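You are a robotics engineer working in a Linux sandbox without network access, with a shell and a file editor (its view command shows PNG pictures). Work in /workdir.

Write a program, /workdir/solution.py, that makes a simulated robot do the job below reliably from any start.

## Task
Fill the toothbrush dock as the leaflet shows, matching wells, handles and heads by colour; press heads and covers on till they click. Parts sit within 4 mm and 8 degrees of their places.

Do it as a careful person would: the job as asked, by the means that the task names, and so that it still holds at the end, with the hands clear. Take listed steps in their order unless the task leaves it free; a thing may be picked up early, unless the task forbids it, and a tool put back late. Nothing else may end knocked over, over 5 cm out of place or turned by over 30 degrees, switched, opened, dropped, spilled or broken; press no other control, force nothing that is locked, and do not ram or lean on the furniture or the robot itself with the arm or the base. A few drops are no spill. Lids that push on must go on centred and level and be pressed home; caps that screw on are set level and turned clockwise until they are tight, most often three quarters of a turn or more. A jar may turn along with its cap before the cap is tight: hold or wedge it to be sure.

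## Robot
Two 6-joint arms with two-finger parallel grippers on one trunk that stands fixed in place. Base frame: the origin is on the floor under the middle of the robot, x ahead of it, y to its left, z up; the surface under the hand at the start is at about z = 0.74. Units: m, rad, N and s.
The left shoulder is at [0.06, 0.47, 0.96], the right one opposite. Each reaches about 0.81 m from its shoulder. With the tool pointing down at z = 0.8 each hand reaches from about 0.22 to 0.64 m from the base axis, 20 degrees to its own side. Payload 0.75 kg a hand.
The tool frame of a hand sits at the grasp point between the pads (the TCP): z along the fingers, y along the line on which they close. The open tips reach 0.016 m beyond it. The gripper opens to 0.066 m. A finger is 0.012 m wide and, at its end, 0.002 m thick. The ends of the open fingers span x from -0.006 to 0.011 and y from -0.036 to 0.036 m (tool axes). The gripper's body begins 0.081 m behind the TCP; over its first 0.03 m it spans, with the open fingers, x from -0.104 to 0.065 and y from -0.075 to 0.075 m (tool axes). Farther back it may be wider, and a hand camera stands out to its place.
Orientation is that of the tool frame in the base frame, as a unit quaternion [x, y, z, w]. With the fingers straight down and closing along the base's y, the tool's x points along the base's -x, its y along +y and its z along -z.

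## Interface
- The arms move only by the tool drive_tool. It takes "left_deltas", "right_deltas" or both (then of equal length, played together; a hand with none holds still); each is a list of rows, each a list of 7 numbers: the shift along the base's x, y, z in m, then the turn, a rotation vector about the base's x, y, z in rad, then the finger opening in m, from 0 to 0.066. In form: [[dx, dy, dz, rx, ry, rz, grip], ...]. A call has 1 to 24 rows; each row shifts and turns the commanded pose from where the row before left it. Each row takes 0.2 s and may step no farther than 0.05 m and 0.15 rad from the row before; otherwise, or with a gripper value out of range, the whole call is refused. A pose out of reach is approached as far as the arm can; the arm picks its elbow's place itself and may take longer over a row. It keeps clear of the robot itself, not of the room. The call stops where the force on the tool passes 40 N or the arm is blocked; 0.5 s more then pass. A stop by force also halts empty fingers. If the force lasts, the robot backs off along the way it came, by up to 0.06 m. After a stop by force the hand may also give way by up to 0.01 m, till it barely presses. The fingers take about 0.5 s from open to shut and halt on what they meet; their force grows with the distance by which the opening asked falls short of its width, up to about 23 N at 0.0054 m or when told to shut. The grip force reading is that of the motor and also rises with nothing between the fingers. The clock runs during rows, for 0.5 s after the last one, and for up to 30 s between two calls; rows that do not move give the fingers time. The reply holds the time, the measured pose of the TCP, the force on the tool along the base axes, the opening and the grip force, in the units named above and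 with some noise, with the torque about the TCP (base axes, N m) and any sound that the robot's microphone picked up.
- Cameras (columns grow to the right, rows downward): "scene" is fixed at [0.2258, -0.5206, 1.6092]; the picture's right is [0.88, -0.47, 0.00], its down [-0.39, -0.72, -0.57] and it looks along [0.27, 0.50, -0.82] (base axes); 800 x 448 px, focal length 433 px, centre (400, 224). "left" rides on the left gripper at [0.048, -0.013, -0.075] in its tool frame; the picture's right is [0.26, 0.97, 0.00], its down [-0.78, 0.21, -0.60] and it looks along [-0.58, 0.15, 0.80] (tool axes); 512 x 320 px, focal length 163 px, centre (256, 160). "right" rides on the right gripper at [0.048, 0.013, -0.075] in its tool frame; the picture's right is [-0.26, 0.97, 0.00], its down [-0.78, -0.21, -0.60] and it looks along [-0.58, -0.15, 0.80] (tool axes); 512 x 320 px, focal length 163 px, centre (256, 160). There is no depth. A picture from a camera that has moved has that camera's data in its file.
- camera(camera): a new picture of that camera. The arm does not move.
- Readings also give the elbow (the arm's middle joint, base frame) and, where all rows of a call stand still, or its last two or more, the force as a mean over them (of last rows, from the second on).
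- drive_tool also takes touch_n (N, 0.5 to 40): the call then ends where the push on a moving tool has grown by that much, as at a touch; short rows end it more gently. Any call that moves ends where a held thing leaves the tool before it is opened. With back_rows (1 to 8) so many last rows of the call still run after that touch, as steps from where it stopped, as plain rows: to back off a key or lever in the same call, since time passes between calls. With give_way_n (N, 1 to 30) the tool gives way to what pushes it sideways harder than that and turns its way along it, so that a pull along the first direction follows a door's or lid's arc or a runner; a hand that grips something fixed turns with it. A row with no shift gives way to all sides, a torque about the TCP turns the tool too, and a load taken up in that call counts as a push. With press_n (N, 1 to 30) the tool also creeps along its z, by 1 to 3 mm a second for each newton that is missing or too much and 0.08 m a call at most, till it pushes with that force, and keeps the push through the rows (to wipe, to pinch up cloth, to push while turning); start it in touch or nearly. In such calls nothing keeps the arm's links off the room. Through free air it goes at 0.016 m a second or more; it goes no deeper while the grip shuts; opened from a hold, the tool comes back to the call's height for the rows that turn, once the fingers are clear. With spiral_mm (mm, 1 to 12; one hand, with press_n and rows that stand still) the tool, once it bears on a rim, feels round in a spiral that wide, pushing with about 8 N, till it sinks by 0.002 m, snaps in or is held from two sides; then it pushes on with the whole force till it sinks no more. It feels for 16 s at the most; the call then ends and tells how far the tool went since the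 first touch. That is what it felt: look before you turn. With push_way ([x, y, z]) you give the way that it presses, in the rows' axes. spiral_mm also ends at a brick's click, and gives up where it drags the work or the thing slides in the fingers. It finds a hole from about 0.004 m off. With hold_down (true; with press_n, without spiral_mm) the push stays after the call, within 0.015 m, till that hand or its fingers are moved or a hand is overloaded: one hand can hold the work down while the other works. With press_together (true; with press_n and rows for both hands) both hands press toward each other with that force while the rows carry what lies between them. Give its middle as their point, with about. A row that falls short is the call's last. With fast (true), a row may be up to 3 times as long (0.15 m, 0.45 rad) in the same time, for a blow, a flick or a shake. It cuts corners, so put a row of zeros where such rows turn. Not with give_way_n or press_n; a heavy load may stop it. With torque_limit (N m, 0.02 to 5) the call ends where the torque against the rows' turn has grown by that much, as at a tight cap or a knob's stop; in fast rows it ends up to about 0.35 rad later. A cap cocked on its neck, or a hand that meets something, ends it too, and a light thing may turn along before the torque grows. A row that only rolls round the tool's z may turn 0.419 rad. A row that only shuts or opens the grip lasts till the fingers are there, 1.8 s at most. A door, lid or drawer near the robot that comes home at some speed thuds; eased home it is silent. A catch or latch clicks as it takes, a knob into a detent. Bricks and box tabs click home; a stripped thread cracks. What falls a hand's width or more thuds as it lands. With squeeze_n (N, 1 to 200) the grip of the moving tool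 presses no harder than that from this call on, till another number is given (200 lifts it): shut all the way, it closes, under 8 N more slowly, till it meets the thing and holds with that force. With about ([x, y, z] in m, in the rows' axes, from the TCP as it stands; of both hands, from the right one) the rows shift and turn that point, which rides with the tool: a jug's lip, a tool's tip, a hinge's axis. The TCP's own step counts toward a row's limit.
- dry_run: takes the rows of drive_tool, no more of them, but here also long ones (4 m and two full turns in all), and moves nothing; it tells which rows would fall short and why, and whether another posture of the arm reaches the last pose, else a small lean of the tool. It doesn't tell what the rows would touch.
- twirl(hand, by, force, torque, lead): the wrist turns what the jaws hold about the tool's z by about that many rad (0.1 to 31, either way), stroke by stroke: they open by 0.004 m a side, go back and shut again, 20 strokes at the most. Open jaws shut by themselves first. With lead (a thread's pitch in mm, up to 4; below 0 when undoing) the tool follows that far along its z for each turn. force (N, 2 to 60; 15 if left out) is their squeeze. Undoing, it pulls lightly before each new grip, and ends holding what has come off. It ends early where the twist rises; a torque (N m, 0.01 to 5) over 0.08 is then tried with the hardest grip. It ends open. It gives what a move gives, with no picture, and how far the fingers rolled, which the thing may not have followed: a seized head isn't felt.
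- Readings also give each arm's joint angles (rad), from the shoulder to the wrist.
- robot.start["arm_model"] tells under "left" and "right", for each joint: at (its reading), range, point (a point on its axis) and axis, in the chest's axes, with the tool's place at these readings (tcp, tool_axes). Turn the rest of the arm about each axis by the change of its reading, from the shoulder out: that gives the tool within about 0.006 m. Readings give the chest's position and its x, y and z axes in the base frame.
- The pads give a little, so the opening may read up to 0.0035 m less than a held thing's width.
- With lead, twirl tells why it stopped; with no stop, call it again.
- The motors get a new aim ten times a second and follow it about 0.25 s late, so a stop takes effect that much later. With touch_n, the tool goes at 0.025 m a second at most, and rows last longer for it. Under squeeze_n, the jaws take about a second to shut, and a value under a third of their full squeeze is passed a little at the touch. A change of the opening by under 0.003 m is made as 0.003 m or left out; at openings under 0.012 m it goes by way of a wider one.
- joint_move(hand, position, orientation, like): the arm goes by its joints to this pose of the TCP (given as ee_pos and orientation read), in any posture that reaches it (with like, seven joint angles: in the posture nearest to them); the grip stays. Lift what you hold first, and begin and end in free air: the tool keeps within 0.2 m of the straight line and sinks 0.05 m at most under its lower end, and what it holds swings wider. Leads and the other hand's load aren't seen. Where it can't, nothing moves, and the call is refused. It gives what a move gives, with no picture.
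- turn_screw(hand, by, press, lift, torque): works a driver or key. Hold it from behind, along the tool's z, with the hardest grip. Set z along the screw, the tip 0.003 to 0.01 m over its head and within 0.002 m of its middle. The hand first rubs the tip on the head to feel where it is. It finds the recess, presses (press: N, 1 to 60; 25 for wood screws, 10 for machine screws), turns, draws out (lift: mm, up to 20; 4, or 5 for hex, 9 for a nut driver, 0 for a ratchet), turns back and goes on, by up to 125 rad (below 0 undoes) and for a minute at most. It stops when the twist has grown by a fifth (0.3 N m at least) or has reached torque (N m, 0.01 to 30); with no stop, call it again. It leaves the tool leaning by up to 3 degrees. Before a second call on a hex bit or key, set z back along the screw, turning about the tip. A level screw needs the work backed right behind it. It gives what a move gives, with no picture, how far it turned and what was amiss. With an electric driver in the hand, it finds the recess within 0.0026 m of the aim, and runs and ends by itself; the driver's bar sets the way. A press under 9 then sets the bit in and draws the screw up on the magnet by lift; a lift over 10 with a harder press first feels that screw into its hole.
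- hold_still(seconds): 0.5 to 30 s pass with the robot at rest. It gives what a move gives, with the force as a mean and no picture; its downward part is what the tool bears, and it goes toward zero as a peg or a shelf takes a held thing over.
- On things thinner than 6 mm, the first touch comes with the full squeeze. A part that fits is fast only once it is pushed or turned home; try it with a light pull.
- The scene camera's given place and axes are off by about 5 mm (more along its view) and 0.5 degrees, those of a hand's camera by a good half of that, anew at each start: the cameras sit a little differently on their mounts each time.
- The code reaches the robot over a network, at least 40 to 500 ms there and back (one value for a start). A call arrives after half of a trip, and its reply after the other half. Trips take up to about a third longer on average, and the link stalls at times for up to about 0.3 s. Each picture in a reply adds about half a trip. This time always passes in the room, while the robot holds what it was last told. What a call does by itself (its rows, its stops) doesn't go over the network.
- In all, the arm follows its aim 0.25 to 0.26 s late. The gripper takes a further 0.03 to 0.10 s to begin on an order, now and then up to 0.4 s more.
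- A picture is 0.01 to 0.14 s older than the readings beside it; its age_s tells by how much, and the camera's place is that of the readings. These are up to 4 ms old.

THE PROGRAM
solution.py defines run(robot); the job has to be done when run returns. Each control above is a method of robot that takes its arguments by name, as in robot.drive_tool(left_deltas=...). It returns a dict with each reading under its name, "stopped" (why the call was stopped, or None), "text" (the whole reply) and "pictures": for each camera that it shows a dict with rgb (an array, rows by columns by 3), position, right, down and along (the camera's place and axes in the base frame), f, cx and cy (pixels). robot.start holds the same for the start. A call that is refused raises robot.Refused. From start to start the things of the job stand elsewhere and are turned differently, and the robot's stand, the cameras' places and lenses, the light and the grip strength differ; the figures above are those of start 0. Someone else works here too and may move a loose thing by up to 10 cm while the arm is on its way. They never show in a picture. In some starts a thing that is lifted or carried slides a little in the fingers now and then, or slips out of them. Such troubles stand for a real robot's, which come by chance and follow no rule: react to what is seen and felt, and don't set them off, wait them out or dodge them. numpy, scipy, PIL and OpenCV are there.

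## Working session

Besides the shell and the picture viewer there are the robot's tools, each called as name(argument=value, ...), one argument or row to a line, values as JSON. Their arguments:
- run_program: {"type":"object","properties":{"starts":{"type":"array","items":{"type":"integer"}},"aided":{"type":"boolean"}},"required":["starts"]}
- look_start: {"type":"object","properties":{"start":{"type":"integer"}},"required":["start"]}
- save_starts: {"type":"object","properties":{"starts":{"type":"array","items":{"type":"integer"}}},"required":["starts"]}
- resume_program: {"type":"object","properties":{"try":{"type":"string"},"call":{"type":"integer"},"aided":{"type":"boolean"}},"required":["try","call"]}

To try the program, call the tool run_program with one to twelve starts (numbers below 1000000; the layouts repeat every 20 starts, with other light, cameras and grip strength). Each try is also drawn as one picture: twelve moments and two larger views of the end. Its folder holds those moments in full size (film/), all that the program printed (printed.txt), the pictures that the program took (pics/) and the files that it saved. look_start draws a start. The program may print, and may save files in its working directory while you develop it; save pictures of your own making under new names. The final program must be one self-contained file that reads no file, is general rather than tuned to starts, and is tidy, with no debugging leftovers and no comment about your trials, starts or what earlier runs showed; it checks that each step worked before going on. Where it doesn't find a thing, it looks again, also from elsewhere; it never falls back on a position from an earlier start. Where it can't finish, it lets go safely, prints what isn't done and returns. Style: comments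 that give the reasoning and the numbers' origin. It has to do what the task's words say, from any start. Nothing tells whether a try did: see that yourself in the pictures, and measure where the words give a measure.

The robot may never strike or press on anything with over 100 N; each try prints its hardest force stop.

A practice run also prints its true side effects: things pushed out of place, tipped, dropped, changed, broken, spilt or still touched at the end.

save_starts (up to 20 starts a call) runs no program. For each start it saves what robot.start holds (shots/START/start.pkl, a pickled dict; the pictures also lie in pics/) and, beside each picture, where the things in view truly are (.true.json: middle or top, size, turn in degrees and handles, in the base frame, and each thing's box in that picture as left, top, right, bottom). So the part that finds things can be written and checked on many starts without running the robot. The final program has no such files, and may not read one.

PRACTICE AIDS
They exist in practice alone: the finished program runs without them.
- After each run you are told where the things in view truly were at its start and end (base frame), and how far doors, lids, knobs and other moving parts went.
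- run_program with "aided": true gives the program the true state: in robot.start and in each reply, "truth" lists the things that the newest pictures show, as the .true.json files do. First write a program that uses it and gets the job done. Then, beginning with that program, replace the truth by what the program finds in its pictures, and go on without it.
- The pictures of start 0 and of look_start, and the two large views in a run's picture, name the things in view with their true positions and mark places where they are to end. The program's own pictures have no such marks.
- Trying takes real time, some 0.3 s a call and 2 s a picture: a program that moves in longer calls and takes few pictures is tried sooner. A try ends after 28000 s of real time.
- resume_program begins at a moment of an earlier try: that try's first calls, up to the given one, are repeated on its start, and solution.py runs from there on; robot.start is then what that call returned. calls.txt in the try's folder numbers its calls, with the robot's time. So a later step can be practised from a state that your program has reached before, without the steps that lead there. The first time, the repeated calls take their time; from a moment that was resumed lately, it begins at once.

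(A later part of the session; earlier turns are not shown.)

```bash
cd /workdir; cat src/d_search.py src/e_motion.py
```

```text
# ---------------------------------------------------------------- finding the things

# The part of the table that the hands can reach, as a grid of cells: rows along x, columns along y.
CELL = 3 * MM
CORNER = np.array([0.24, -0.66])
GRID = (184, 440)
CELLS = CORNER + CELL * np.moveaxis(np.indices(GRID), 0, -1)
DOCK_DOUBT = [0.03, 0.03, 0, 0, 0, 0.2]


def rectify(view, image, height):
    """The picture laid out on the grid at a height; black where the camera does not look."""
    plane = np.array([[0, CELL, CORNER[0]], [CELL, 0, CORNER[1]], [0, 0, height]])
    plane[:, 2] -= view.position
    lens = np.array([[view.focal, 0, view.centre[0]], [0, view.focal, view.centre[1]], [0, 0, 1]])
    mapping = lens @ view.axes.T @ plane
    flat = cv2.warpPerspective(image, mapping, GRID[::-1], flags=cv2.INTER_LINEAR | cv2.WARP_INVERSE_MAP)
    depth = np.add.outer(mapping[2, 1] * np.arange(GRID[0]), mapping[2, 0] * np.arange(GRID[1])) + mapping[2, 2]
    flat[depth < 0.02] = 0
    return flat


def sample(grid, points):
    """Values of a grid at points (x, y)."""
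    return ndimage.map_coordinates(grid, np.moveaxis((points - CORNER) / CELL, -1, 0), order=1)


def shifted_grid(grid, shift):
    """Each cell gets the value that lies `shift` (x, y) from it."""
    move = np.array([[1, 0, -shift[1] / CELL], [0, 1, -shift[0] / CELL]])
    return cv2.warpAffine(grid, move, GRID[::-1])


def peak(grid):
    cell = np.unravel_index(grid.argmax(), GRID)
    return grid[cell], CELLS[cell]


def find_rings(view):
    """The row of coloured rings in one view: its strength, and for each ring seen its colour and middle. The view may
    be some degrees off, so each ring may lie 9 mm from its place in the row."""
    shades = tones(rectify(view, view.image, TABLE + BOXES["dock"][2]))
    radius = CELL * np.hypot(*(np.indices((23, 23)) - 11))
    band, hole, beyond = (np.abs(radius - middle * MM) < half * MM for middle, half in ((20, 3), (0, 11), (30, 3)))
    kernel = band / band.sum() - hole / hole.sum() - beyond / beyond.sum()
    rings = np.array([cv2.filter2D(LOOKS[colour](*shades), -1, kernel) for colour in COLOURS])
    loose = cv2.dilate(np.maximum(rings.max(0), 0), np.ones((5, 5)))
    rows = []
    for heading in np.arange(0, 180, 4) * DEG:
        slots = np.outer(WELLS[:4] - WELLS[:4].mean(), [np.cos(heading), np.sin(heading)])
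        strength, middle = peak(sum(shifted_grid(loose, slot) for slot in slots))
        rows.append((strength, middle + slots))
    strength, slots = max(rows, key=lambda row: row[0])
    found = {}
    for slot in slots:
        near = np.linalg.norm(CELLS - slot, axis=2) < 12 * MM
        (value, middle), colour = max(((peak(ring * near), colour) for ring, colour in zip(rings, COLOURS)),
                                      key=lambda option: option[0][0])
        if value > 0.35:
            found[colour] = middle
    return strength, found


def find_dock(model, views):
    """Finds the dock by its rings, and by their middles takes the coarse errors out of the arms and cameras."""
    for view in views:
        model.aim(view)
    rows = sorted(((*find_rings(view), view) for view in views), key=lambda row: -row[0])
    whole = [rings for _, rings, _ in rows if len(rings) == 4]
    if not whole:
        return None
    # The leaflet shows rings too, but only the dock's lie at the same place in all views.
    middles = np.array([np.mean(list(rings.values()), 0) for rings in whole])
    best = (np.linalg.norm(middles[:, None] - middles, axis=2) < 0.06).sum(1).argmax()
    colours, spots = list(whole[best]), list(whole[best].values())
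    rows = [(view, rings) for _, rings, view in rows
            if len(rings) >= 2 and all(np.linalg.norm(rings[c] - whole[best][c]) < 0.08 for c in rings)]
    way, height = unit(spots[3] - spots[0]), TABLE + BOXES["dock"][2]
    dock = Thing("dock", tuple(colours), [*(middles[best] - way * WELLS[:4].mean()), TABLE],
                 about(2, np.arctan2(way[1], way[0])))
    model.add(dock, DOCK_DOUBT)
    measured = []
    for view, rings in rows:
        pixels = view.project(np.array([[*middle, height] for middle in rings.values()]))[0]
        local = [[WELLS[colours.index(colour)], 0, BOXES["dock"][2]] for colour in rings]
        measured.append((view, Edges(owner=np.full(pixels.size, len(model.things) - 1), local=np.repeat(local, 2, 0),
                                     normals=np.tile(np.eye(2), (len(pixels), 1)), distance=pixels.ravel(),
                                     group=np.arange(pixels.size))))
    start, change = model.snapshot(), np.zeros(len(model.cov))
    for reach in (80, 40, 20, 10, 8, 8):
        for _, edges in measured:
            edges.reach = np.full(len(edges.owner), reach)
        change, cov = model.solve(measured, start, change)
    model.cov = cov
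    # The dock's grey body runs on for 100 mm beyond the rings at the pump's end, and for 35 mm at the other.
    centre = dock.position + dock.axes[:, 0] * WELLS[:4].mean()
    beyond = np.array([[along, across, 0] for along in (135, 150, 165) for across in (-28, 28)]) * MM @ dock.axes.T
    longer = 0
    for view in views:
        model.aim(view)
        grey = LOOKS["grey"](*tones(rectify(view, view.image, height)))
        longer += sample(grey, (centre + beyond)[:, :2]).sum() - sample(grey, (centre - beyond)[:, :2]).sum()
    if longer < 0:
        model.remove(dock)
        dock = Thing("dock", dock.colour[::-1], 2 * centre - dock.position, dock.axes @ about(2, np.pi))
        model.add(dock, DOCK_DOUBT)
    model.update(views, (10, 6, 3, 2))
    return dock


# Heights at which the table is sliced, up to the top of a covered brush in the dock.
SLICE = 6 * MM
LEVELS = TABLE + SLICE * np.arange(0.5, 30)
SPACE = np.float32([np.dstack([CELLS, np.full(GRID, height)]) for height in LEVELS])
# What each part shows along its axis: (look, heights in mm).
MARKS = {"handle": [("own", (8, 24, 40, 56, 72, 88, 104))], "head": [("own", (3, 9, 15, 21, 27, 33))],
         "cover": [("clear", (14, 23, 32, 41, 50, 59, 69, 79)), ("bright", (4,))],
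         "pump": [("red", (25, 33, 110, 120)), ("white", (60, 80))]}
LYING_DOUBT = np.r_[[5 * MM] * 3, [0.08] * 3]
STANDING_DOUBT = np.r_[5 * MM, 5 * MM, 0.7 * MM, 0.01, 0.01, 0]


def ground(model, point):
    """The height of what a part stands on at this place."""
    for thing in model.things:
        if thing.kind in BOXES and (np.abs((point - thing.position) @ thing.axes)[:2] < thing.solid.half[:2]).all():
            return TABLE + BOXES[thing.kind][2] - WELL_DEPTH * (thing.kind == "dock")
    return TABLE


def free_depths(model):
    """How far ahead the table is free in its middle and at its sides. The leaflet and other things stand behind the
    work, and no nearer than 0.67 and 0.61 m."""
    x, y, _ = np.concatenate([[[0.67, 0, 0], [0.61, 1, 0]]] + [thing.position + thing.solid.corners @ thing.axes.T
                                                               for thing in model.things if not thing.hand]).T
    return x[np.abs(y) < 0.27].max(), x[np.abs(y) > 0.27].max()


def cell_of(points):
    return np.roll((points - SPACE[0, 0, 0]) / [CELL, CELL, SLICE], 1, -1)


def silhouettes(model, view, things):
    mask = np.zeros(view.rgb.shape[:2], np.uint8)
    for thing in things:
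        position, axes, _ = model.pose(thing, view.joints)
        pixels, seen = view.project(position + thing.solid.corners @ axes.T, border=-2000)
        if seen.any():
            cv2.fillConvexPoly(mask, cv2.convexHull(pixels[seen].round().astype(np.int32)), 1)
    return mask


class Search:
    """Finds things in a set of views. A point in space belongs to a thing if all the views that show it see the thing's
    look there. Pixels of the robot and of things already known have no vote; near pixels count for more."""

    def __init__(self, model, views):
        self.model, self.views, self.rng = model, views, np.random.default_rng(0)
        self.shades = [tones(view.image) for view in views]
        self.weights = []
        for view, shades in zip(views, self.shades):
            model.aim(view)
            pixels = np.moveaxis(np.indices(view.rgb.shape[:2])[::-1], 0, -1)
            rays = unit(np.dstack([(pixels - view.centre) / view.focal, np.ones(view.rgb.shape[:2])]) @ view.axes.T)
            pixel_size = (view.position[2] - TABLE) / np.maximum(-rays[..., 2], 0.2) / view.focal
            robot = cv2.dilate(LOOKS["black"](*shades), np.ones((3, 3)))
            self.weights.append(((1 - robot) * np.minimum(2 * MM / pixel_size, 1) ** 2).astype(np.float32))

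    def match(self, look, view, shades):
        match = LOOKS[look](*shades)
        if look == "clear":
            boards = silhouettes(self.model, view, [thing for thing in self.model.things if thing.kind == "board"])
            on_wood = cv2.erode(boards, np.ones((3, 3))) > 0
            match = np.where(on_wood, step(0.33 - np.abs(shades[1] - shades[0]), 0.04), match)
        return match

    def votes(self, look, levels=LEVELS):
        """The share of views that see this look, for each cell at each level. The dock hides nothing that is higher
        than it, such as a part that has dropped onto it."""
        total = np.zeros((len(levels), *GRID, 2), np.float32)
        for view, shades, weight in zip(self.views, self.shades, self.weights):
            self.model.aim(view)
            both, shown = np.dstack([weight * self.match(look, view, shades), weight]).astype(np.float32), []
            for kinds in ([*PROFILES, "dock"], PROFILES):
                known = silhouettes(self.model, view, [thing for thing in self.model.things if thing.kind in kinds])
                shown.append(both * (cv2.dilate(known, np.ones((3, 3))) == 0)[..., None])
            for layer, height in zip(total, levels):
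                layer += rectify(view, shown[int(height > TABLE + BOXES["dock"][2] + SLICE)], height)
        return total[..., 0] / (total[..., 1] + 0.5)

    def confirm(self, options, doubt):
        """Fits each guess to the outlines, and keeps the one with most support if that is enough."""
        model, best = self.model, None
        cov, before = model.cov.copy(), model.snapshot()
        points = options[0].position + options[0].solid.corners @ options[0].axes.T
        worth = [weight[tuple(pixels[seen].astype(int).T[::-1])].sum()
                 for view, weight in zip(self.views, self.weights) for pixels, seen in [view.project(points)]]
        views = [self.views[index] for index in np.argsort(worth)[-8:]]
        for thing in options:
            model.add(thing, doubt)
            fits, due = model.update(views, (6, 3, 2), only=[thing])[thing]
            dbg('   ', thing, thing.position * 1e3, thing.axes[:, 2], fits, due)  #dev
            if fits > max(0.3 * due, 15) and (best is None or fits > best[0]):
                best = fits, thing, model.snapshot(), model.cov.copy()
            model.remove(thing)
            model.restore(before, np.zeros(len(cov)))
            model.cov = cov.copy()
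        if best:
            model.add(best[1], doubt)
            model.cov = best[3]
            model.restore(best[2], np.zeros(len(model.cov)))

    def follow_dock(self, dock, load):
        """Finds the known dock at a new place by the colours round its wells, and moves what it holds along."""
        radius = CELL * np.hypot(*(np.indices((23, 23)) - 11))
        band, beyond = (np.abs(radius - middle * MM) < 3 * MM for middle in (20, 30))
        things, self.model.things = self.model.things, []
        votes = [self.votes(colour, [TABLE + BOXES["dock"][2]])[0] for colour in dock.colour]
        self.model.things = things
        rings = [cv2.filter2D(grid, -1, band / band.sum() - beyond / beyond.sum()) for grid in votes]
        (strength, middle), axes = max(
            ((peak(sum(shifted_grid(ring, well * axes[:2, 0]) for ring, well in zip(rings, WELLS))), axes)
             for axes in about(2, np.arange(0, 360, 2) * DEG)), key=lambda guess: guess[0][0])
        dbg('dock again', strength, middle)  #dev
        if strength < 0.8:
            raise Trouble("the dock is not in sight")
        origin, turned = dock.position, axes @ dock.axes.T
        for thing in [dock, *load]:
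            thing.position, thing.axes = [*middle, TABLE] + turned @ (thing.position - origin), turned @ thing.axes
            self.model.loosen(thing, [5 * MM, 5 * MM, 0, 0, 0, 0.03])

    def find_boards(self):
        wood = self.votes("wood", [TABLE + BOXES["board"][2]])[0]
        offsets, guesses = CELL * np.moveaxis(np.indices((91, 91)) - 45, 0, -1), []
        for heading in np.arange(0, 180, 4) * DEG:
            beyond = (np.abs(offsets @ about(2, heading)[:2, :2]) - np.array(BOXES["board"][:2]) / 2).max(2)
            inside, border = beyond < 0, np.abs(beyond - 10 * MM) < 6 * MM
            guesses.append((cv2.filter2D(wood, -1, inside / inside.sum() - border / border.sum()), heading))
        for _ in range(2 - sum(thing.kind == "board" for thing in self.model.things)):
            free = np.ones(GRID)
            for thing in self.model.things:
                free *= thing.kind != "board" or np.linalg.norm(CELLS - thing.position[:2], axis=2) > 0.15
            (score, middle), heading = max(((peak(grid * free), heading) for grid, heading in guesses),
                                           key=lambda guess: guess[0][0])
            dbg('board', score)  #dev
            if score < 0.3 or not self.confirm([Thing("board", None, [*middle, TABLE], about(2, heading))],
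                                               [8 * MM, 8 * MM, 0, 0, 0, 0.06]):
                return

    def guess(self, shape, marks):
        """Lays a part's marks through the strongest votes in all directions, then improves the best ones at random.
        Gives the strength, foot and direction of the best."""
        def score(feet, ways):
            values = [ndimage.map_coordinates(grid, cell_of(feet[:, None] + heights[:, None] * ways[:, None]).T,
                                              order=1) for grid, heights in marks]
            lowest = np.minimum(feet[:, 2], feet[:, 2] + shape.length * ways[:, 2])
            sunk = np.maximum(TABLE + shape.radius * np.hypot(*ways[:, :2].T) - lowest - 4 * MM, 0)
            return np.sqrt(np.concatenate(values)).mean(0) ** 2 + 0.05 * (ways[:, 2] > 0.99) - 20 * sunk

        grid, heights = marks[0]
        seeds = np.nonzero(grid == ndimage.maximum_filter(grid, (3, 5, 5)))
        seeds = SPACE[seeds][np.argsort(-grid[seeds])[:16]]
        ways = unit(np.vstack([UP, self.rng.normal(size=(400, 3)) * [1, 1, 0.4]]))
        feet = (seeds[:, None, None] - heights[:, None, None] * ways).reshape(-1, 3)
        ways = np.tile(ways, (len(seeds) * len(heights), 1))
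        for spread in np.array([4, 3, 2, 2, 1, 0]) * MM:
            best = np.argsort(-score(feet, ways))[:10].repeat(60)
            tops = feet[best] + shape.length * ways[best] + self.rng.normal(size=(600, 3)) * spread
            feet = feet[best] + self.rng.normal(size=(600, 3)) * spread
            ways = unit(tops - feet)
        return score(feet[:1], ways[:1])[0], feet[0], ways[0]

    def find_part(self, kind, colour):
        shape = Thing(kind, colour, np.zeros(3), EYE)
        blur = 0.4 * shape.radius / np.array([SLICE, CELL, CELL])
        # The leaflet's drawings, which begin 3 cm over the table, would pass for parts.
        x, y, z = np.moveaxis(SPACE, -1, 0)
        real = (x < free_depths(self.model)[0]) | (np.abs(y) > 0.33) | (z < TABLE + 0.03)
        marks = [(ndimage.gaussian_filter(real * self.votes(colour if look == "own" else look), blur, mode="constant"),
                  np.array(heights) * MM) for look, heights in MARKS[kind]]
        grid, heights = marks[0]
        for _ in range(3):
            strength, foot, way = self.guess(shape, marks)
            dbg(shape, 'strength %.2f' % strength, foot * 1e3, way)  #dev
            if strength < 0.2:
                break
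            # The votes may mistake one end for the other; the outlines decide. What is nearly upright stands.
            ends = [(foot, way), (foot + (heights[0] + heights[-1]) * way, -way)]
            if abs(way[2]) > 0.93:
                middle = foot + heights.mean() * way
                ends = [(np.r_[middle[:2], ground(self.model, middle)], UP)]
            found = self.confirm([Thing(kind, colour, foot, frame_along(way)) for foot, way in ends],
                                 LYING_DOUBT if len(ends) > 1 else STANDING_DOUBT)
            if found:
                return found
            along = np.clip((SPACE - foot) @ way, 0, shape.length)
            grid *= np.linalg.norm(SPACE - foot - along[..., None] * way, axis=3) > shape.radius
        return None
# ---------------------------------------------------------------- moving the arms

# Each joint sags by SAG times the torque of a kilogram at the elbow, at the wrist and in the hand (rad per kg m), and
# friction stops it short of its command by PLAY and a share of that sag. Fitted to commands and readings; what is left
# is random, about 0.003 rad a joint or 1 mm at the tool.
SAG = np.array([[0, 0, 0], [15, 8, 28], [0, 24, 12], [0, 0, 77], [0, 0, 36], [0, 0, 0]]) * 1e-3
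PLAY = np.array([5.2, 2.8, 6.3, 3.7, 3.7, 5.3]) * 1e-3
PLAY_SHARE = np.array([0, 0.51, 0.23, 0.1, 0.1, 0])
# The joints' stiffness (N m per rad), from the force readings while pressing on the table.
STIFFNESS = np.array([85, 240, 215, 50, 100, 50])
# drive_tool's limits, less a tenth.
ROWS, ROW_SHIFT, ROW_TURN = 24, 0.045, 0.135
# The wrist pitches through its straight posture between these angles: five rows, none of which ends or halves there.
WRIST_BAND = np.array([-0.25, 0.2])


def sag(hand, q):
    _, axes, points, ways = chain(hand, q)
    masses = np.array([points[2], points[3], points[3] + 0.1 * axes[:, 2]])
    return np.einsum("jmk,jk,jm->j", np.cross(masses - points[:, None], -UP), ways, SAG)


def play(hand, q):
    return PLAY + PLAY_SHARE * np.abs(sag(hand, q))


def legs(start, end):
    """The postures between which the joints move evenly. In the straight wrist two axes coincide, and rows, which
    steer the tool, no longer steer the joints; so the wrist pitches through that posture while all else waits."""
    if start[4] * np.sign(end[4]) > 0.15:
        return [start, end]
    band = np.tile(start + (end - start) * np.clip(start[4] / (start[4] - end[4] + 1e-9), 0, 1), (2, 1))
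    band[:, 4] = np.clip(np.sign(end[4]) * WRIST_BAND, *sorted([start[4], end[4]]))
    return [start, *band, end]


class Rig:
    """The two arms. Poses are given as the joint readings wanted; drive_tool's rows add to the last command, so the
    command is tracked here, as joint angles too."""

    def __init__(self, robot):
        self.robot = robot
        self.joints, self.widths, self.command, self.grey = {}, {}, {}, {}
        self.grip = dict.fromkeys(SIDE, OPEN)
        self.adrift = set(SIDE)
        self.clicks = 0
        self.trim = {hand: np.zeros(6) for hand in SIDE}
        self.offset = {hand: np.zeros(3) for hand in SIDE}
        self.sums = {hand: np.zeros((4, 5)) for hand in SIDE}
        self.note(robot.start)

    def note(self, reply):
        self.reply = reply
        self.clicks += any(sound in str(reply.get("heard")) for sound in ("snap", "click"))
        for hand in SIDE:
            axes = Rotation.from_quat(reply[hand + "_orientation"]).as_matrix()
            q, position = np.delete(reply[hand + "_joint angles"], 2), reply[hand + "_ee_pos"] + self.offset[hand]
            self.joints[hand] = refine_joints(hand, q, position, axes, (0.001, 0.2 * MM, 0.0015))
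            self.widths[hand] = reply[hand + "_width"]

    def place_by(self, hand, picture):
        """A hand's picture tells its pose more finely than the readings. These differ from it by a constant of about
        0.6 mm along each base axis, and the camera's place may be given some 5 mm off its mount, along its view. Both
        are learnt here by least squares; one picture gives the difference to 0.3 mm."""
        (position, axes), (offset, mount) = given_pose(picture), camera_mount(hand)
        position, rows = position - axes @ mount.T @ offset, np.c_[EYE, axes[:, 2]]
        self.sums[hand] += rows.T @ np.c_[rows, position - self.reply[hand + "_ee_pos"]]
        prior = np.diag((0.3 / np.array([0.6, 0.6, 0.6, 5])) ** 2)
        fitted = np.linalg.solve(self.sums[hand][:, :4] + prior, self.sums[hand][:, 4])
        dbg('    offset', hand, fitted * 1e3, (position - self.reply[hand + "_ee_pos"] - rows @ fitted) * 1e3)  #dev
        self.offset[hand] = fitted[:3]
        self.joints[hand] = refine_joints(hand, self.joints[hand], position - fitted[3] * axes[:, 2], axes @ mount.T,
                                          (0.01, 0.05 * MM, 1e-4))

    def look(self, *cameras):
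        pictures = {camera: self.robot.camera(camera=camera)["pictures"][camera] for camera in cameras}
        for hand in set(cameras) & set(SIDE):
            self.place_by(hand, pictures[hand])
        views = [View(camera, pictures[camera], self.joints, self.widths, self.grey.get(camera)) for camera in cameras]
        self.grey.update({view.camera: view.grey for view in views})
        return views

    def rest(self, hand, q):
        """The command that holds the arm at q with no help from friction, so that it does not creep."""
        return q - sag(hand, q) - self.trim[hand]

    def anchor(self, hand, q):
        """Goes to q by joint_move, which also sets the command anew."""
        command = self.rest(hand, q)
        position, axes = chain(hand, command)[:2]
        self.accept(hand, command, self.robot.joint_move(
            hand=hand, position=position.tolist(), orientation=Rotation.from_matrix(axes).as_quat().tolist(),
            like=np.insert(command, 2, 0).tolist()))
        self.adrift.discard(hand)

    def accept(self, hand, command, reply):
        """Notes a move's reply. A move that was cut short leaves the command about where the tool is."""
        self.note(reply)
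        self.command[hand] = command
        if reply["stopped"] or "out of reach" in reply["text"]:
            self.command[hand] = self.joints[hand]
            self.adrift.add(hand)
            raise Trouble(f"the {hand} arm fell short: {reply['stopped'] or 'out of reach'}")

    def send(self, hand, commands):
        """Plays joint commands, one a row, with more rows between those that lie too far apart."""
        commands = [q for leg in itertools.pairwise([self.command[hand], *commands])
                    for q in self.rows_between(hand, *leg, 1)]
        for first in range(0, len(commands), ROWS):
            batch = commands[first:first + ROWS]
            positions, axes = chain(hand, np.array([self.command[hand], *batch]))[:2]
            rows = np.c_[np.diff(positions, axis=0), turn_vector(axes[1:] @ np.swapaxes(axes[:-1], 1, 2)),
                         np.full(len(batch), self.grip[hand])]
            self.accept(hand, batch[-1], self.robot.drive_tool(**{hand + "_deltas": rows.tolist()}))

    def rows_between(self, hand, start, end, pace):
        """Joint angles on the straight way in joint space, at most `pace` times a full row apart."""
        positions, axes = chain(hand, np.linspace(start, end, 9))[:2]
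        turns = turn_vector(axes[1:] @ np.swapaxes(axes[:-1], 1, 2))
        need = max(np.linalg.norm(np.diff(positions, axis=0), axis=1).max() / ROW_SHIFT,
                   np.linalg.norm(turns, axis=1).max() / ROW_TURN, np.abs(end - start).max() / 8 / 0.2)
        return list(np.linspace(start, end, int(8 * need / pace) + 2)[1:])

    def glide(self, hand, path, pace=0.7, learn=True):
        """Follows joint waypoints. Each joint's command leads by its play, and comes back to rest at the end."""
        commands, here = [], self.joints[hand]
        for goal in path:
            lead = play(hand, goal) * np.clip((goal - here) / 0.0008, -1, 1)
            commands += [self.rest(hand, q) + lead for q in self.rows_between(hand, here, goal, pace)]
            here = goal
        # The last row is spread over four, or the arm would swing past its goal.
        last = commands.pop()
        before = commands[-1] if commands else self.command[hand]
        commands += [last + share * (before - last) for share in (0.4, 0.12, 0, 0)]
        self.send(hand, commands + [self.rest(hand, here)])
        if learn:
            self.trim[hand] += 0.2 * np.clip(self.joints[hand] - here, -0.005, 0.005)

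    def follow(self, hand, path):
        """Follows joint waypoints through free air; tells whether the arm got there."""
        try:
            self.glide(hand, [q for leg in itertools.pairwise([self.joints[hand], *path]) for q in legs(*leg)[1:]])
        except Trouble:
            if self.reply["stopped"]:
                raise
        if np.abs(self.joints[hand] - path[-1]).max() > 0.1:
            self.adrift.add(hand)
        return hand not in self.adrift

    def push(self, hand, q, force):
        """Leans from the posture q on what the tool touches. The arm is several times stiffer one way than
        another, so press_n or a command straight down would push sideways about as hard as down and drag the dock;
        here each joint is led on by just the torque that this force needs."""
        command = self.rest(hand, q) + force @ jacobian(hand, q)[:3] / STIFFNESS
        self.send(hand, self.rows_between(hand, self.command[hand], command, 0.12) + [command])

    def haul(self, hand, path):
        """Drags something heavy along joint waypoints. The soft arm would stall some centimetres short, so each
        command leads by what the arm has lagged so far, up to 0.15 rad (about 20 N)."""
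        lead = 0
        for goal in [*path, *[path[-1]] * 6]:
            command = np.clip(self.rest(hand, goal) + lead, JOINT_LOW + 0.02, JOINT_HIGH - 0.02)
            self.send(hand, self.rows_between(hand, self.command[hand], command, 0.12))
            say('  haul', (chain(hand, self.joints[hand])[0] - chain(hand, goal)[0]) * 1e3, np.array(self.reply[hand + '_contact_force']), lead * 1e3)  #dev
            if np.linalg.norm(chain(hand, self.joints[hand])[0] - chain(hand, path[-1])[0]) < 4 * MM:
                break
            lead = lead + 0.7 * (goal - self.joints[hand])
            lead /= max(np.abs(lead).max() / 0.15, 1)
        self.push(hand, self.joints[hand], 0 * UP)

    def fingers(self, hand, width):
        self.grip[hand] = float(np.clip(width, 0, OPEN))
        self.send(hand, [self.command[hand]])
```

```bash
cd /workdir; cat src/f_planning.py
```

```text
# ---------------------------------------------------------------- planning

# Cylinders (height, radius in mm) that enclose each part.
BULK = {"handle": ((121, 14), (139, 2)), "head": ((68, 7.5),), "cover": ((84, 13),), "pump": ((126, 17),)}
# The heads' board has a row of pegs for covers and a row of pins for heads (x, y, height and radius in mm).
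PEGS = np.array([[x, y, 19, radius] for x in (-75, -25, 25, 75) for y, radius in ((32, 10), (-32, 2))]) * MM
# In passing the hand keeps this far from things, and farther from the other arm, which the robot guards itself.
MARGIN, ARM_MARGIN = 0.02, 0.05
# A held part may slide down between the pads at any time, by up to the way from the usual grip to its top.
SLIP = 0.04


def slipped(part):
    return Thing(part.kind, part.colour, part.position - SLIP * part.axes[:, 2], part.axes)


def strain(q):
    """How awkward a posture is: 0 if easy, infinite near a joint's end, a stretched elbow or a straight wrist."""
    room = np.concatenate([q - JOINT_LOW, JOINT_HIGH - q, q[..., 2:3] - STRAIGHT - 0.2, np.abs(q[..., 4:5]) - 0.1], -1)
    return np.where((room > 0.12).all(-1), (np.maximum(0.4 - room, 0) ** 2).sum(-1) * 12, np.inf)


class World:
    """What one arm has to keep clear of: the table, the things but those in `ignore`, what stands round the work, and
    the other arm at the postures in `others`."""

    def __init__(self, model, hand, others=(), ignore=(), extra=()):
        self.model, self.hand = model, hand
        things = [thing for thing in (*model.things, *extra) if not thing.hand and thing not in ignore]
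        self.boxes = [thing for thing in things if thing.kind in BOXES]
        rods = [[*thing.position, *thing.axes[:, 2], height * MM, radius * MM]
                for thing in things for height, radius in BULK.get(thing.kind, ())]
        rods += [[*(thing.position + thing.axes[:, :2] @ peg[:2]), *UP, *peg[2:]]
                 for thing in things for peg in thing.pegs]
        self.rods = np.reshape(rods, (-1, 8))
        self.far, self.far_aside = free_depths(model)
        load = next((thing for thing in model.things if thing.hand == OTHER[hand]), None)
        centres, radii = arm_balls(model, OTHER[hand], np.reshape(others, (-1, 6)), OPEN, load)
        large = radii > 3 * MM
        self.balls = centres[:, large].reshape(-1, 3), np.tile(radii[large], len(centres))

    def distance(self, points):
        """From each of n points to the things; negative inside."""
        nearest = np.full(len(points), np.inf)
        for box in self.boxes:
            beyond = np.abs((points - box.position) @ box.axes - box.solid.centre) - box.solid.half
            nearest = np.minimum(nearest, np.linalg.norm(np.maximum(beyond, 0), axis=1) + np.minimum(beyond.max(1), 0))
        feet, ways, (lengths, radii) = self.rods[:, :3], self.rods[:, 3:6], self.rods[:, 6:].T
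        along = points @ ways.T - (feet * ways).sum(1)
        out = np.sqrt(np.abs(spatial.distance.cdist(points, feet, "sqeuclidean") - along ** 2)) - radii
        along = np.maximum(-along, along - lengths)
        rods = np.where((along > 0) & (out > 0), np.hypot(along, out), np.maximum(along, out))
        return np.minimum(nearest, rods.min(1, initial=np.inf))

    def room(self, points):
        """From each point to the table, the robot's own deck (to x = 0.22, 0.1 m high, as dry_run tells), the leaflet
        (0.27 m high and leaning back), and a layer of 0.12 m beside the leaflet where other things may lie."""
        x, y, height = np.moveaxis(points - TABLE * UP, -1, 0)
        deck = np.maximum(x - 0.22, height - 0.1)
        leaflet = np.maximum.reduce([self.far + 0.35 * height - x, height - 0.27, np.abs(y) - 0.33])
        beside = np.maximum.reduce([self.far_aside + 0.02 - x, height - 0.12, 0.29 - np.abs(y)])
        return np.minimum.reduce([height, deck, leaflet, beside])

    def apart(self, centres, radii):
        """From the balls of each posture to the other arm, less what its margin exceeds the usual one by."""
        centres, radii = centres[:, radii > 3 * MM], radii[radii > 3 * MM]
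        gaps = spatial.distance.cdist(centres.reshape(-1, 3), self.balls[0]) - self.balls[1]
        return (gaps.min(1, initial=np.inf).reshape(centres.shape[:2]) - radii).min(1) - ARM_MARGIN + MARGIN

    def clearance(self, q, width, load=None):
        """The least gap at each of n postures; minus infinity for those out of reach."""
        gaps, width = np.full(len(q), -np.inf), np.broadcast_to(width, len(q))
        valid = np.nonzero(~np.isnan(q).any(1))[0]
        for batch in np.array_split(valid, len(valid) // 100 + 1):
            centres, radii = arm_balls(self.model, self.hand, q[batch], width[batch], load)
            free = np.minimum(self.distance(centres.reshape(-1, 3)).reshape(centres.shape[:2]), self.room(centres))
            gaps[batch] = np.minimum((free - radii).min(1), self.apart(centres, radii))
        return gaps

    def route(self, start, goal, width, load, rng):
        """Joint waypoints that keep the margin, except near the two ends, where it has to grow from what it is there;
        None if there are none. They are chosen among postures above and behind the ends and some random high ones.
        A load should also just pass if it slides."""
        ends = np.array([start, goal])
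        spots, axes = chain(self.hand, ends)[:2]
        cases = [(load, MARGIN), (slipped(load), 5 * MM)] if load else [(None, MARGIN)]
        cases = [(part, margin, self.clearance(ends, width, part)) for part, margin in cases]

        def roomy(q):
            growth = 0.15 * spatial.distance.cdist(chain(self.hand, q)[0], spots) - 1.5 * MM
            return np.all([self.clearance(q, width, part) >= np.minimum((gaps + growth).min(1), margin)
                           for part, margin, gaps in cases], 0)

        def free(one, other):
            return all(roomy(np.linspace(a, b, int(np.abs(b - a) @ [50, 50, 40, 20, 20, 8]) + 2)).all()
                       for a, b in itertools.pairwise(legs(one, other)))

        if free(start, goal):
            return [goal]
        nodes = []
        for q, spot, tool in zip(ends, spots, axes):
            shifts = [length * way for length in (0.04, 0.08, 0.14) for way in (UP, -tool[:, 2], UP - tool[:, 2])]
            nodes += [*solve_joints(self.hand, spot + shifts, np.tile(tool, (9, 1, 1)), q),
                      *(q + np.outer((0.15, 0.3, 0.5), [0, -1, 0.3, 0, 0, 0]))]
            nodes += [np.r_[waist, -0.4, 1.6, q[3:]] for waist in np.linspace(start[0], goal[0], 3)]
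        nodes += list(start + rng.random((30, 1)) * (goal - start) + rng.normal([0, -0.4, 0, 0, 0, 0], 0.3, (30, 6)))
        nodes = np.array(nodes)[np.isfinite(strain(np.array(nodes)))]
        nodes = np.concatenate([ends, nodes[roomy(nodes)]])
        lengths = spatial.distance.cdist(nodes, nodes, "chebyshev") + 0.1
        checked = set()
        for _ in range(400):
            onward = csgraph.dijkstra(lengths, indices=1, return_predecessors=True)[1]
            if onward[0] < 0:
                break
            path = [0]
            while path[-1] != 1:
                path.append(onward[path[-1]])
            for one, other in zip(path, path[1:]):
                if (one, other) not in checked and not free(nodes[one], nodes[other]):
                    lengths[one, other] = lengths[other, one] = np.inf
                    break
                checked.add((one, other))
            else:
                return list(nodes[path[1:]])
        return None


# Where along its axis a part may be held (mm, the best first), and where in the tool frame its axis may lie.
GRIP_HEIGHTS = {"handle": (85, 97, 70), "head": (15, 19), "cover": (58, 68, 46, 75, 34), "pump": (78, 88, 62, 115)}
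GRIP_POINTS = np.array([[2.5, 0, 3], [3.5, 0, 8.5], [4, 0, 11.5]]) * MM
# The fingers come in with this gap on each side and leave with that one, over this way; a part is lifted this high.
TAKING_GAP, LEAVING_GAP, STAND_OFF, LIFT = 5 * MM, 2.5 * MM, 0.06, 0.045


class Hold:
    """Ways to hold a part: its foot and its axis in the tool frame, and how much each is disliked. The part's lower
    end points to the tool's +x side, where the camera sees it, or along the fingers."""

    def __init__(self, feet, ways, cost=0):
        self.feet, self.ways, self.cost = np.atleast_2d(feet), np.atleast_2d(ways), cost

    @classmethod
    def all_for(cls, kind):
        rows = [(point - height * MM * way, way, 0.1 * rank ** 2 + 0.15 * depth ** 3 + 0.5 * (slant * DEG - 0.7) ** 2)
                for rank, height in enumerate(GRIP_HEIGHTS[kind]) for depth, point in enumerate(GRIP_POINTS)
                for slant in range(20, 125, 10) for way in [-about(1, slant * DEG)[:, 2]]]
        return cls(*(np.array(column) for column in zip(*rows)))

    @classmethod
    def of(cls, part):
        return cls(part.position, part.axes[:, 2])

    def one(self, index):
        return Hold(self.feet[index], self.ways[index])

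    def matches(self, part):
        """Whether the part lies in the fingers about as this hold has it, so that a plan made for it still serves."""
        slid = abs(Hold.of(part).heights() - self.heights())
        return angle_between(self.ways[0], part.axes[:, 2]) < 10 * DEG and slid < 0.01

    def heights(self):
        """Where on the part the pads are."""
        return ((GRIP_POINTS[1] - self.feet) * self.ways).sum(1)

    def widths(self, part):
        return 2 * np.interp(self.heights() - 4 * MM, part.solid.z, part.solid.r.clip(0.6 * part.radius))

    def tool_poses(self, foot, way, spins):
        """The tool poses, for each hold and each spin about the part's axis, at which the part has this pose."""
        axes = frame_along(way) @ about(2, spins) @ np.swapaxes(frame_along(self.ways), 1, 2)[:, None]
        return foot - (axes @ self.feet[:, None, :, None])[..., 0], axes

    def aligned(self, axes, foot, way):
        """The tool pose nearest to these axes at which the part has this pose."""
        axes = swing(axes @ self.ways[0], way) @ axes
        return foot - axes @ self.feet[0], axes


def stances(world, part, holds, foot, way, rise, gap, spins):
    """For each hold the best posture with the part at this pose, and its cost. The same motions serve to take a part
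    and to set it down: along the fingers with them open by `gap`, and up by `rise` with them shut."""
    positions, axes = holds.tool_poses(foot, way, np.arange(spins) * 2 * np.pi / spins)
    shape, positions, axes = positions.shape[:2], positions.reshape(-1, 3), axes.reshape(-1, 3, 3)
    widths = np.repeat(holds.widths(part), spins) + 2 * gap
    q = world.model.joints_for(world.hand, positions, axes)
    awkward, tight = strain(q), np.full(len(q), np.inf)
    for back, up in ((0, 0), (0, 1), (1, 0), (0.25, 0), (0.55, 0), (0, 0.4)):
        live = np.isfinite(awkward) & (tight > -4 * MM)
        shift = up * rise * UP - back * STAND_OFF * axes[live, :, 2]
        there = world.model.joints_for(world.hand, positions[live] + shift, axes[live], q[live])
        awkward[live] = np.maximum(awkward[live], strain(there) + 10 * (np.abs(there - q[live]).max(1) > 0.9))
        tight[live] = np.minimum(tight[live], world.clearance(there, OPEN if back == 1 else widths[live]))
    cost = awkward + (np.maximum(8 * MM - tight, 0) / (4 * MM)) ** 2 + 0.1 * q[:, 3] ** 2 + 0.03 * q[:, 5] ** 2
    cost = np.where(np.isfinite(awkward) & (tight > -4 * MM), cost, np.inf).reshape(shape)
    # Held far from its middle, a part that is not upright would swing down between the pads.
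    cost += ((np.abs(holds.heights() - part.length / 2) > 0.04) * 20 * (1 - way[2]))[:, None]
    best = np.arange(shape[0]), cost.argmin(1)
    return cost[best], q.reshape(*shape, 6)[best]


def viewpoint(world, now, points, blinds, beside):
    """A posture from which the hand's camera sees the points well: near, clear of the balls in `blinds`, at right
    angles to the direction `beside` that they are seen from already, and not far from the posture `now`."""
    # The part of the picture that the fingers leave free lies 7 to 18 degrees from the tool's z, toward its -x.
    heading, tilt, sideways, pitch, distance = (grid.ravel() for grid in np.meshgrid(
        np.arange(0, 360, 15), (30, 45, 60, 75), (-30, -10, 10, 30), (-7, -18), (0.17, 0.22, 0.28, 0.36, 0.46)))
    axes, (offset, mount) = tool_axes(heading * DEG, tilt * DEG), camera_mount(world.hand)
    sight = (axes @ about(0, sideways * DEG) @ about(1, pitch * DEG))[..., 2]
    eyes = points.mean(0) - distance[:, None] * sight
    q = world.model.joints_for(world.hand, eyes - axes @ offset, axes)
    live = np.isfinite(strain(q))
    live[live] = world.clearance(q[live], OPEN) > MARGIN + 5 * MM
    if not live.any():
        return None
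    q, axes, eyes, sight, distance = q[live], axes[live], eyes[live], sight[live], distance[live]
    rays, (centres, radii) = (points - eyes[:, None]) @ axes, hand_balls(world.hand, OPEN)
    # The picture spans 1.57 by 0.98 focal lengths to each side; a sixth of that is left as a border.
    hidden = (np.abs(rays @ mount[:, :2]) > [1.3, 0.82] * (rays @ mount[:, 2:])).any(2)
    hidden |= behind(offset, offset + rays, centres[0], radii + 4 * MM)
    lines = points[:, None] + np.linspace(0.022, 0.16, 24)[:, None] * unit(eyes[:, None] - points)[:, :, None]
    lines, shape = lines.reshape(-1, 3), lines.shape[:3]
    gaps = np.minimum(world.distance(lines), (spatial.distance.cdist(lines, blinds[0][0]) - blinds[1]).min(1))
    hidden |= gaps.reshape(shape).min(2) < 4 * MM
    cost = (8 * distance + 5 * hidden.mean(1) + 2 * (unit(sight[:, :2]) @ unit(beside[:2])) ** 2 + sight[:, 2] ** 2
            + 0.5 * strain(q) + 0.3 * np.abs(q - now).max(1))
    return q[cost.argmin()]


def hook(model, spots, ignore):
    """The hand, and its posture at the first spot, whose shut fingertips can pass all the spots most nearly upright."""
    heading, tilt = (grid.ravel() * DEG for grid in np.meshgrid(np.arange(-90, 91, 15), (0, 10, 20, 30)))
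    axes, options = tool_axes(heading, tilt), []
    for hand in SIDE:
        q = np.array([model.joints_for(hand, spot - axes @ PADS, axes) for spot in spots])
        gaps = World(model, hand, (), ignore).clearance(q.reshape(-1, 6), 0).reshape(q.shape[:2]).min(0)
        cost = np.where(gaps > 0.01, strain(q).max(0) + 2 * tilt + np.ptp(q, axis=0).max(1), np.inf)
        options.append((cost.min(), hand, q[0, cost.argmin()]))
    cost, hand, q = min(options, key=lambda option: option[0])
    return (hand, q) if cost < np.inf else None


# Heights of a part's foot over its seat (mm): the first is just clear of what it goes into or onto. The arm goes down
# from one to the next and checks that it got there, so that a part on a rim is never pushed more than 4 mm.
STAGES = {"handle": (29, 19, 9), "pump": (29, 19, 9), "head": (23, 14, 10), "cover": (82, 72, 13, 5)}
# Heights on a handle at which its head and its cover sit.
SEAT_HEIGHT = {"head": 120.7 * MM, "cover": 111.7 * MM}
# A plan that costs less than this has room everywhere and needs no awkward posture; a stop on the table costs extra.
EASY, STOP_COST = 2.5, 2
Plan = collections.namedtuple("Plan", "cost hand hold here there")


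class Seat(collections.namedtuple("Seat", "kind colour carrier")):
    """The place of one part: a well of the dock, or the top of a handle."""

    def pose(self):
        """Foot and axis of the part when it is home."""
        position, axes = self.carrier.position, self.carrier.axes
        if self.kind in SEAT_HEIGHT:
            return position + SEAT_HEIGHT[self.kind] * axes[:, 2], axes[:, 2]
        well = WELLS[self.carrier.colour.index(self.colour) if self.colour else 4]
        return position + axes @ [well, 0, BOXES["dock"][2] - WELL_DEPTH], UP

    def filling(self):
        foot, way = self.pose()
        return Thing(self.kind, self.colour, foot, frame_along(way))


class Planner:
    """Chooses the next move for one kind of part, as things stand. `whim` adds chance to the choice of hold, so that a
    move that has failed is not repeated just so."""

    def __init__(self, model, joints, kind, rng, whim):
        self.model, self.joints, self.shape = model, joints, Thing(kind, None, np.zeros(3), EYE)
        self.holds = Hold.all_for(kind)
        self.holds.cost = self.holds.cost + whim * rng.random(len(self.holds.cost))
        for part in model.things:
            if part.hand and part.kind == kind:
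                self.holds = Hold(np.vstack([self.holds.feet, part.position]),
                                  np.vstack([self.holds.ways, part.axes[:, 2]]), np.r_[self.holds.cost, EASY])
        self.taking, self.seating = functools.cache(self.taking), functools.cache(self.seating)

    def postures(self, foot, way, ignore, extra=(), rise=LIFT, gap=TAKING_GAP, spins=30):
        """For each hand the costs and postures of all holds with the part at this pose."""
        return {hand: stances(World(self.model, hand, (), ignore, extra), self.shape, self.holds, foot, way, rise, gap,
                              spins) for hand in SIDE}

    def taking(self, part):
        if part.hand:
            count = len(self.holds.cost)
            return {part.hand: (np.r_[np.full(count - 1, np.inf), -EASY], [self.joints[part.hand]] * count)}
        return self.postures(part.position, part.axes[:, 2], [part])

    def hardship(self, part):
        """The cost of the easiest way to take the part."""
        return min(costs.min() for costs, _ in self.taking(part).values())

    def seating(self, seat, filled=frozenset()):
        foot, way = seat.pose()
        # A part that is on its seat but not home is in nobody's way.
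        there = [part for part in self.model.things
                 if part.kind == seat.kind and np.linalg.norm(part.position - foot) < 0.02]
        return self.postures(foot, way, there, [other.filling() for other in filled], STAGES[seat.kind][0] * MM,
                             LEAVING_GAP, 30 if filled else 90)

    def join(self, taking, setting):
        """The best hand and hold for both ends of a move."""
        plans = []
        for hand in taking:
            costs = self.holds.cost + taking[hand][0] + setting[hand][0]
            index = costs.argmin()
            here, there = taking[hand][1][index], setting[hand][1][index]
            plans.append(Plan(costs[index], hand, self.holds.one(index), here, there))
        return min(plans, key=lambda plan: plan.cost)

    def order(self, seats):
        """The seats in the order to fill them: the last is the one that is easiest to reach between all the others."""
        seats, order = list(seats), []
        while len(seats) > 1:
            last = min(seats, key=lambda seat: min((self.holds.cost + costs).min() for costs, _ in
                                                   self.seating(seat, frozenset(seats) - {seat}).values()))
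            seats.remove(last)
            order.insert(0, last)
        return seats + order

    def stops(self, part, near):
        """Poses in which the part can stand or lie free on the table, the best places first."""
        spots = np.mgrid[0.33:0.57:9j, -0.42:0.42:29j, TABLE:TABLE:1j].reshape(3, -1).T
        room = World(self.model, "left", ignore=[part]).distance(spots + 0.01 * UP)
        liking = np.minimum(room, 0.1) - 0.15 * np.abs(spots[:, 1] - near[1]) - 0.15 * np.abs(spots[:, 0] - 0.42)
        for _ in range(10):
            best = liking.argmax()
            if room[best] > 0.045:
                yield spots[best], UP
            if room[best] > part.length / 2 + 0.02:
                for way in about(2, np.arange(0, 360, 60) * DEG)[..., 0]:
                    yield spots[best] + part.radius * UP - part.length / 2 * way, way
            liking[np.linalg.norm(spots - spots[best], axis=1) < 0.07] = -np.inf

    def by_stop(self, part, seat):
        """The cost of a move to a free place on the table and one from there to the seat (if there is one yet), the
        plan of the first, and the pose at the stop. Standing is liked better than lying, for it does not roll."""
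        dock = next(thing for thing in self.model.things if thing.kind == "dock")
        goal = seat.pose()[0] if seat else dock.position
        stops = list(self.stops(part, (self.model.pose(part, self.joints)[0] + 2 * goal) / 3))
        best = np.inf, None, None
        for count, stop in enumerate(sorted(stops[:30], key=lambda stop: -stop[1][2]) + stops[30:]):
            postures = self.postures(*stop, [part])
            plan = self.join(self.taking(part), postures)
            cost = plan.cost + 1 - stop[1][2] + (self.join(postures, self.seating(seat)).cost if seat else 0)
            if cost < best[0]:
                best = cost, plan, stop
            if best[0] < EASY + 0.15 * count:
                break
        return best

    def next_move(self, seats, parts):
        """The part, its seat, the plan, and the stop on the table if the plan leads to one; None if there is no way."""
        best = np.inf, None
        for rank, seat in enumerate(self.order(seats)):
            plans = sorted(((self.join(self.taking(part), self.seating(seat)), part) for part in parts
                            if part.colour == seat.colour), key=lambda option: option[0].cost)
            options = [(plan.cost, (part, seat, plan, None)) for plan, part in plans]
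            if plans and plans[0][0].cost > EASY + STOP_COST:
                part = min((part for _, part in plans), key=self.hardship)
                cost, plan, stop = self.by_stop(part, seat)
                options.append((cost + STOP_COST, (part, seat, plan, stop)))
            for cost, move in options:
                if cost + 4 * rank < best[0]:
                    best = cost + 4 * rank, move
            if best[0] < 4 * (rank + 1) + EASY:
                break
        return best[1]
```

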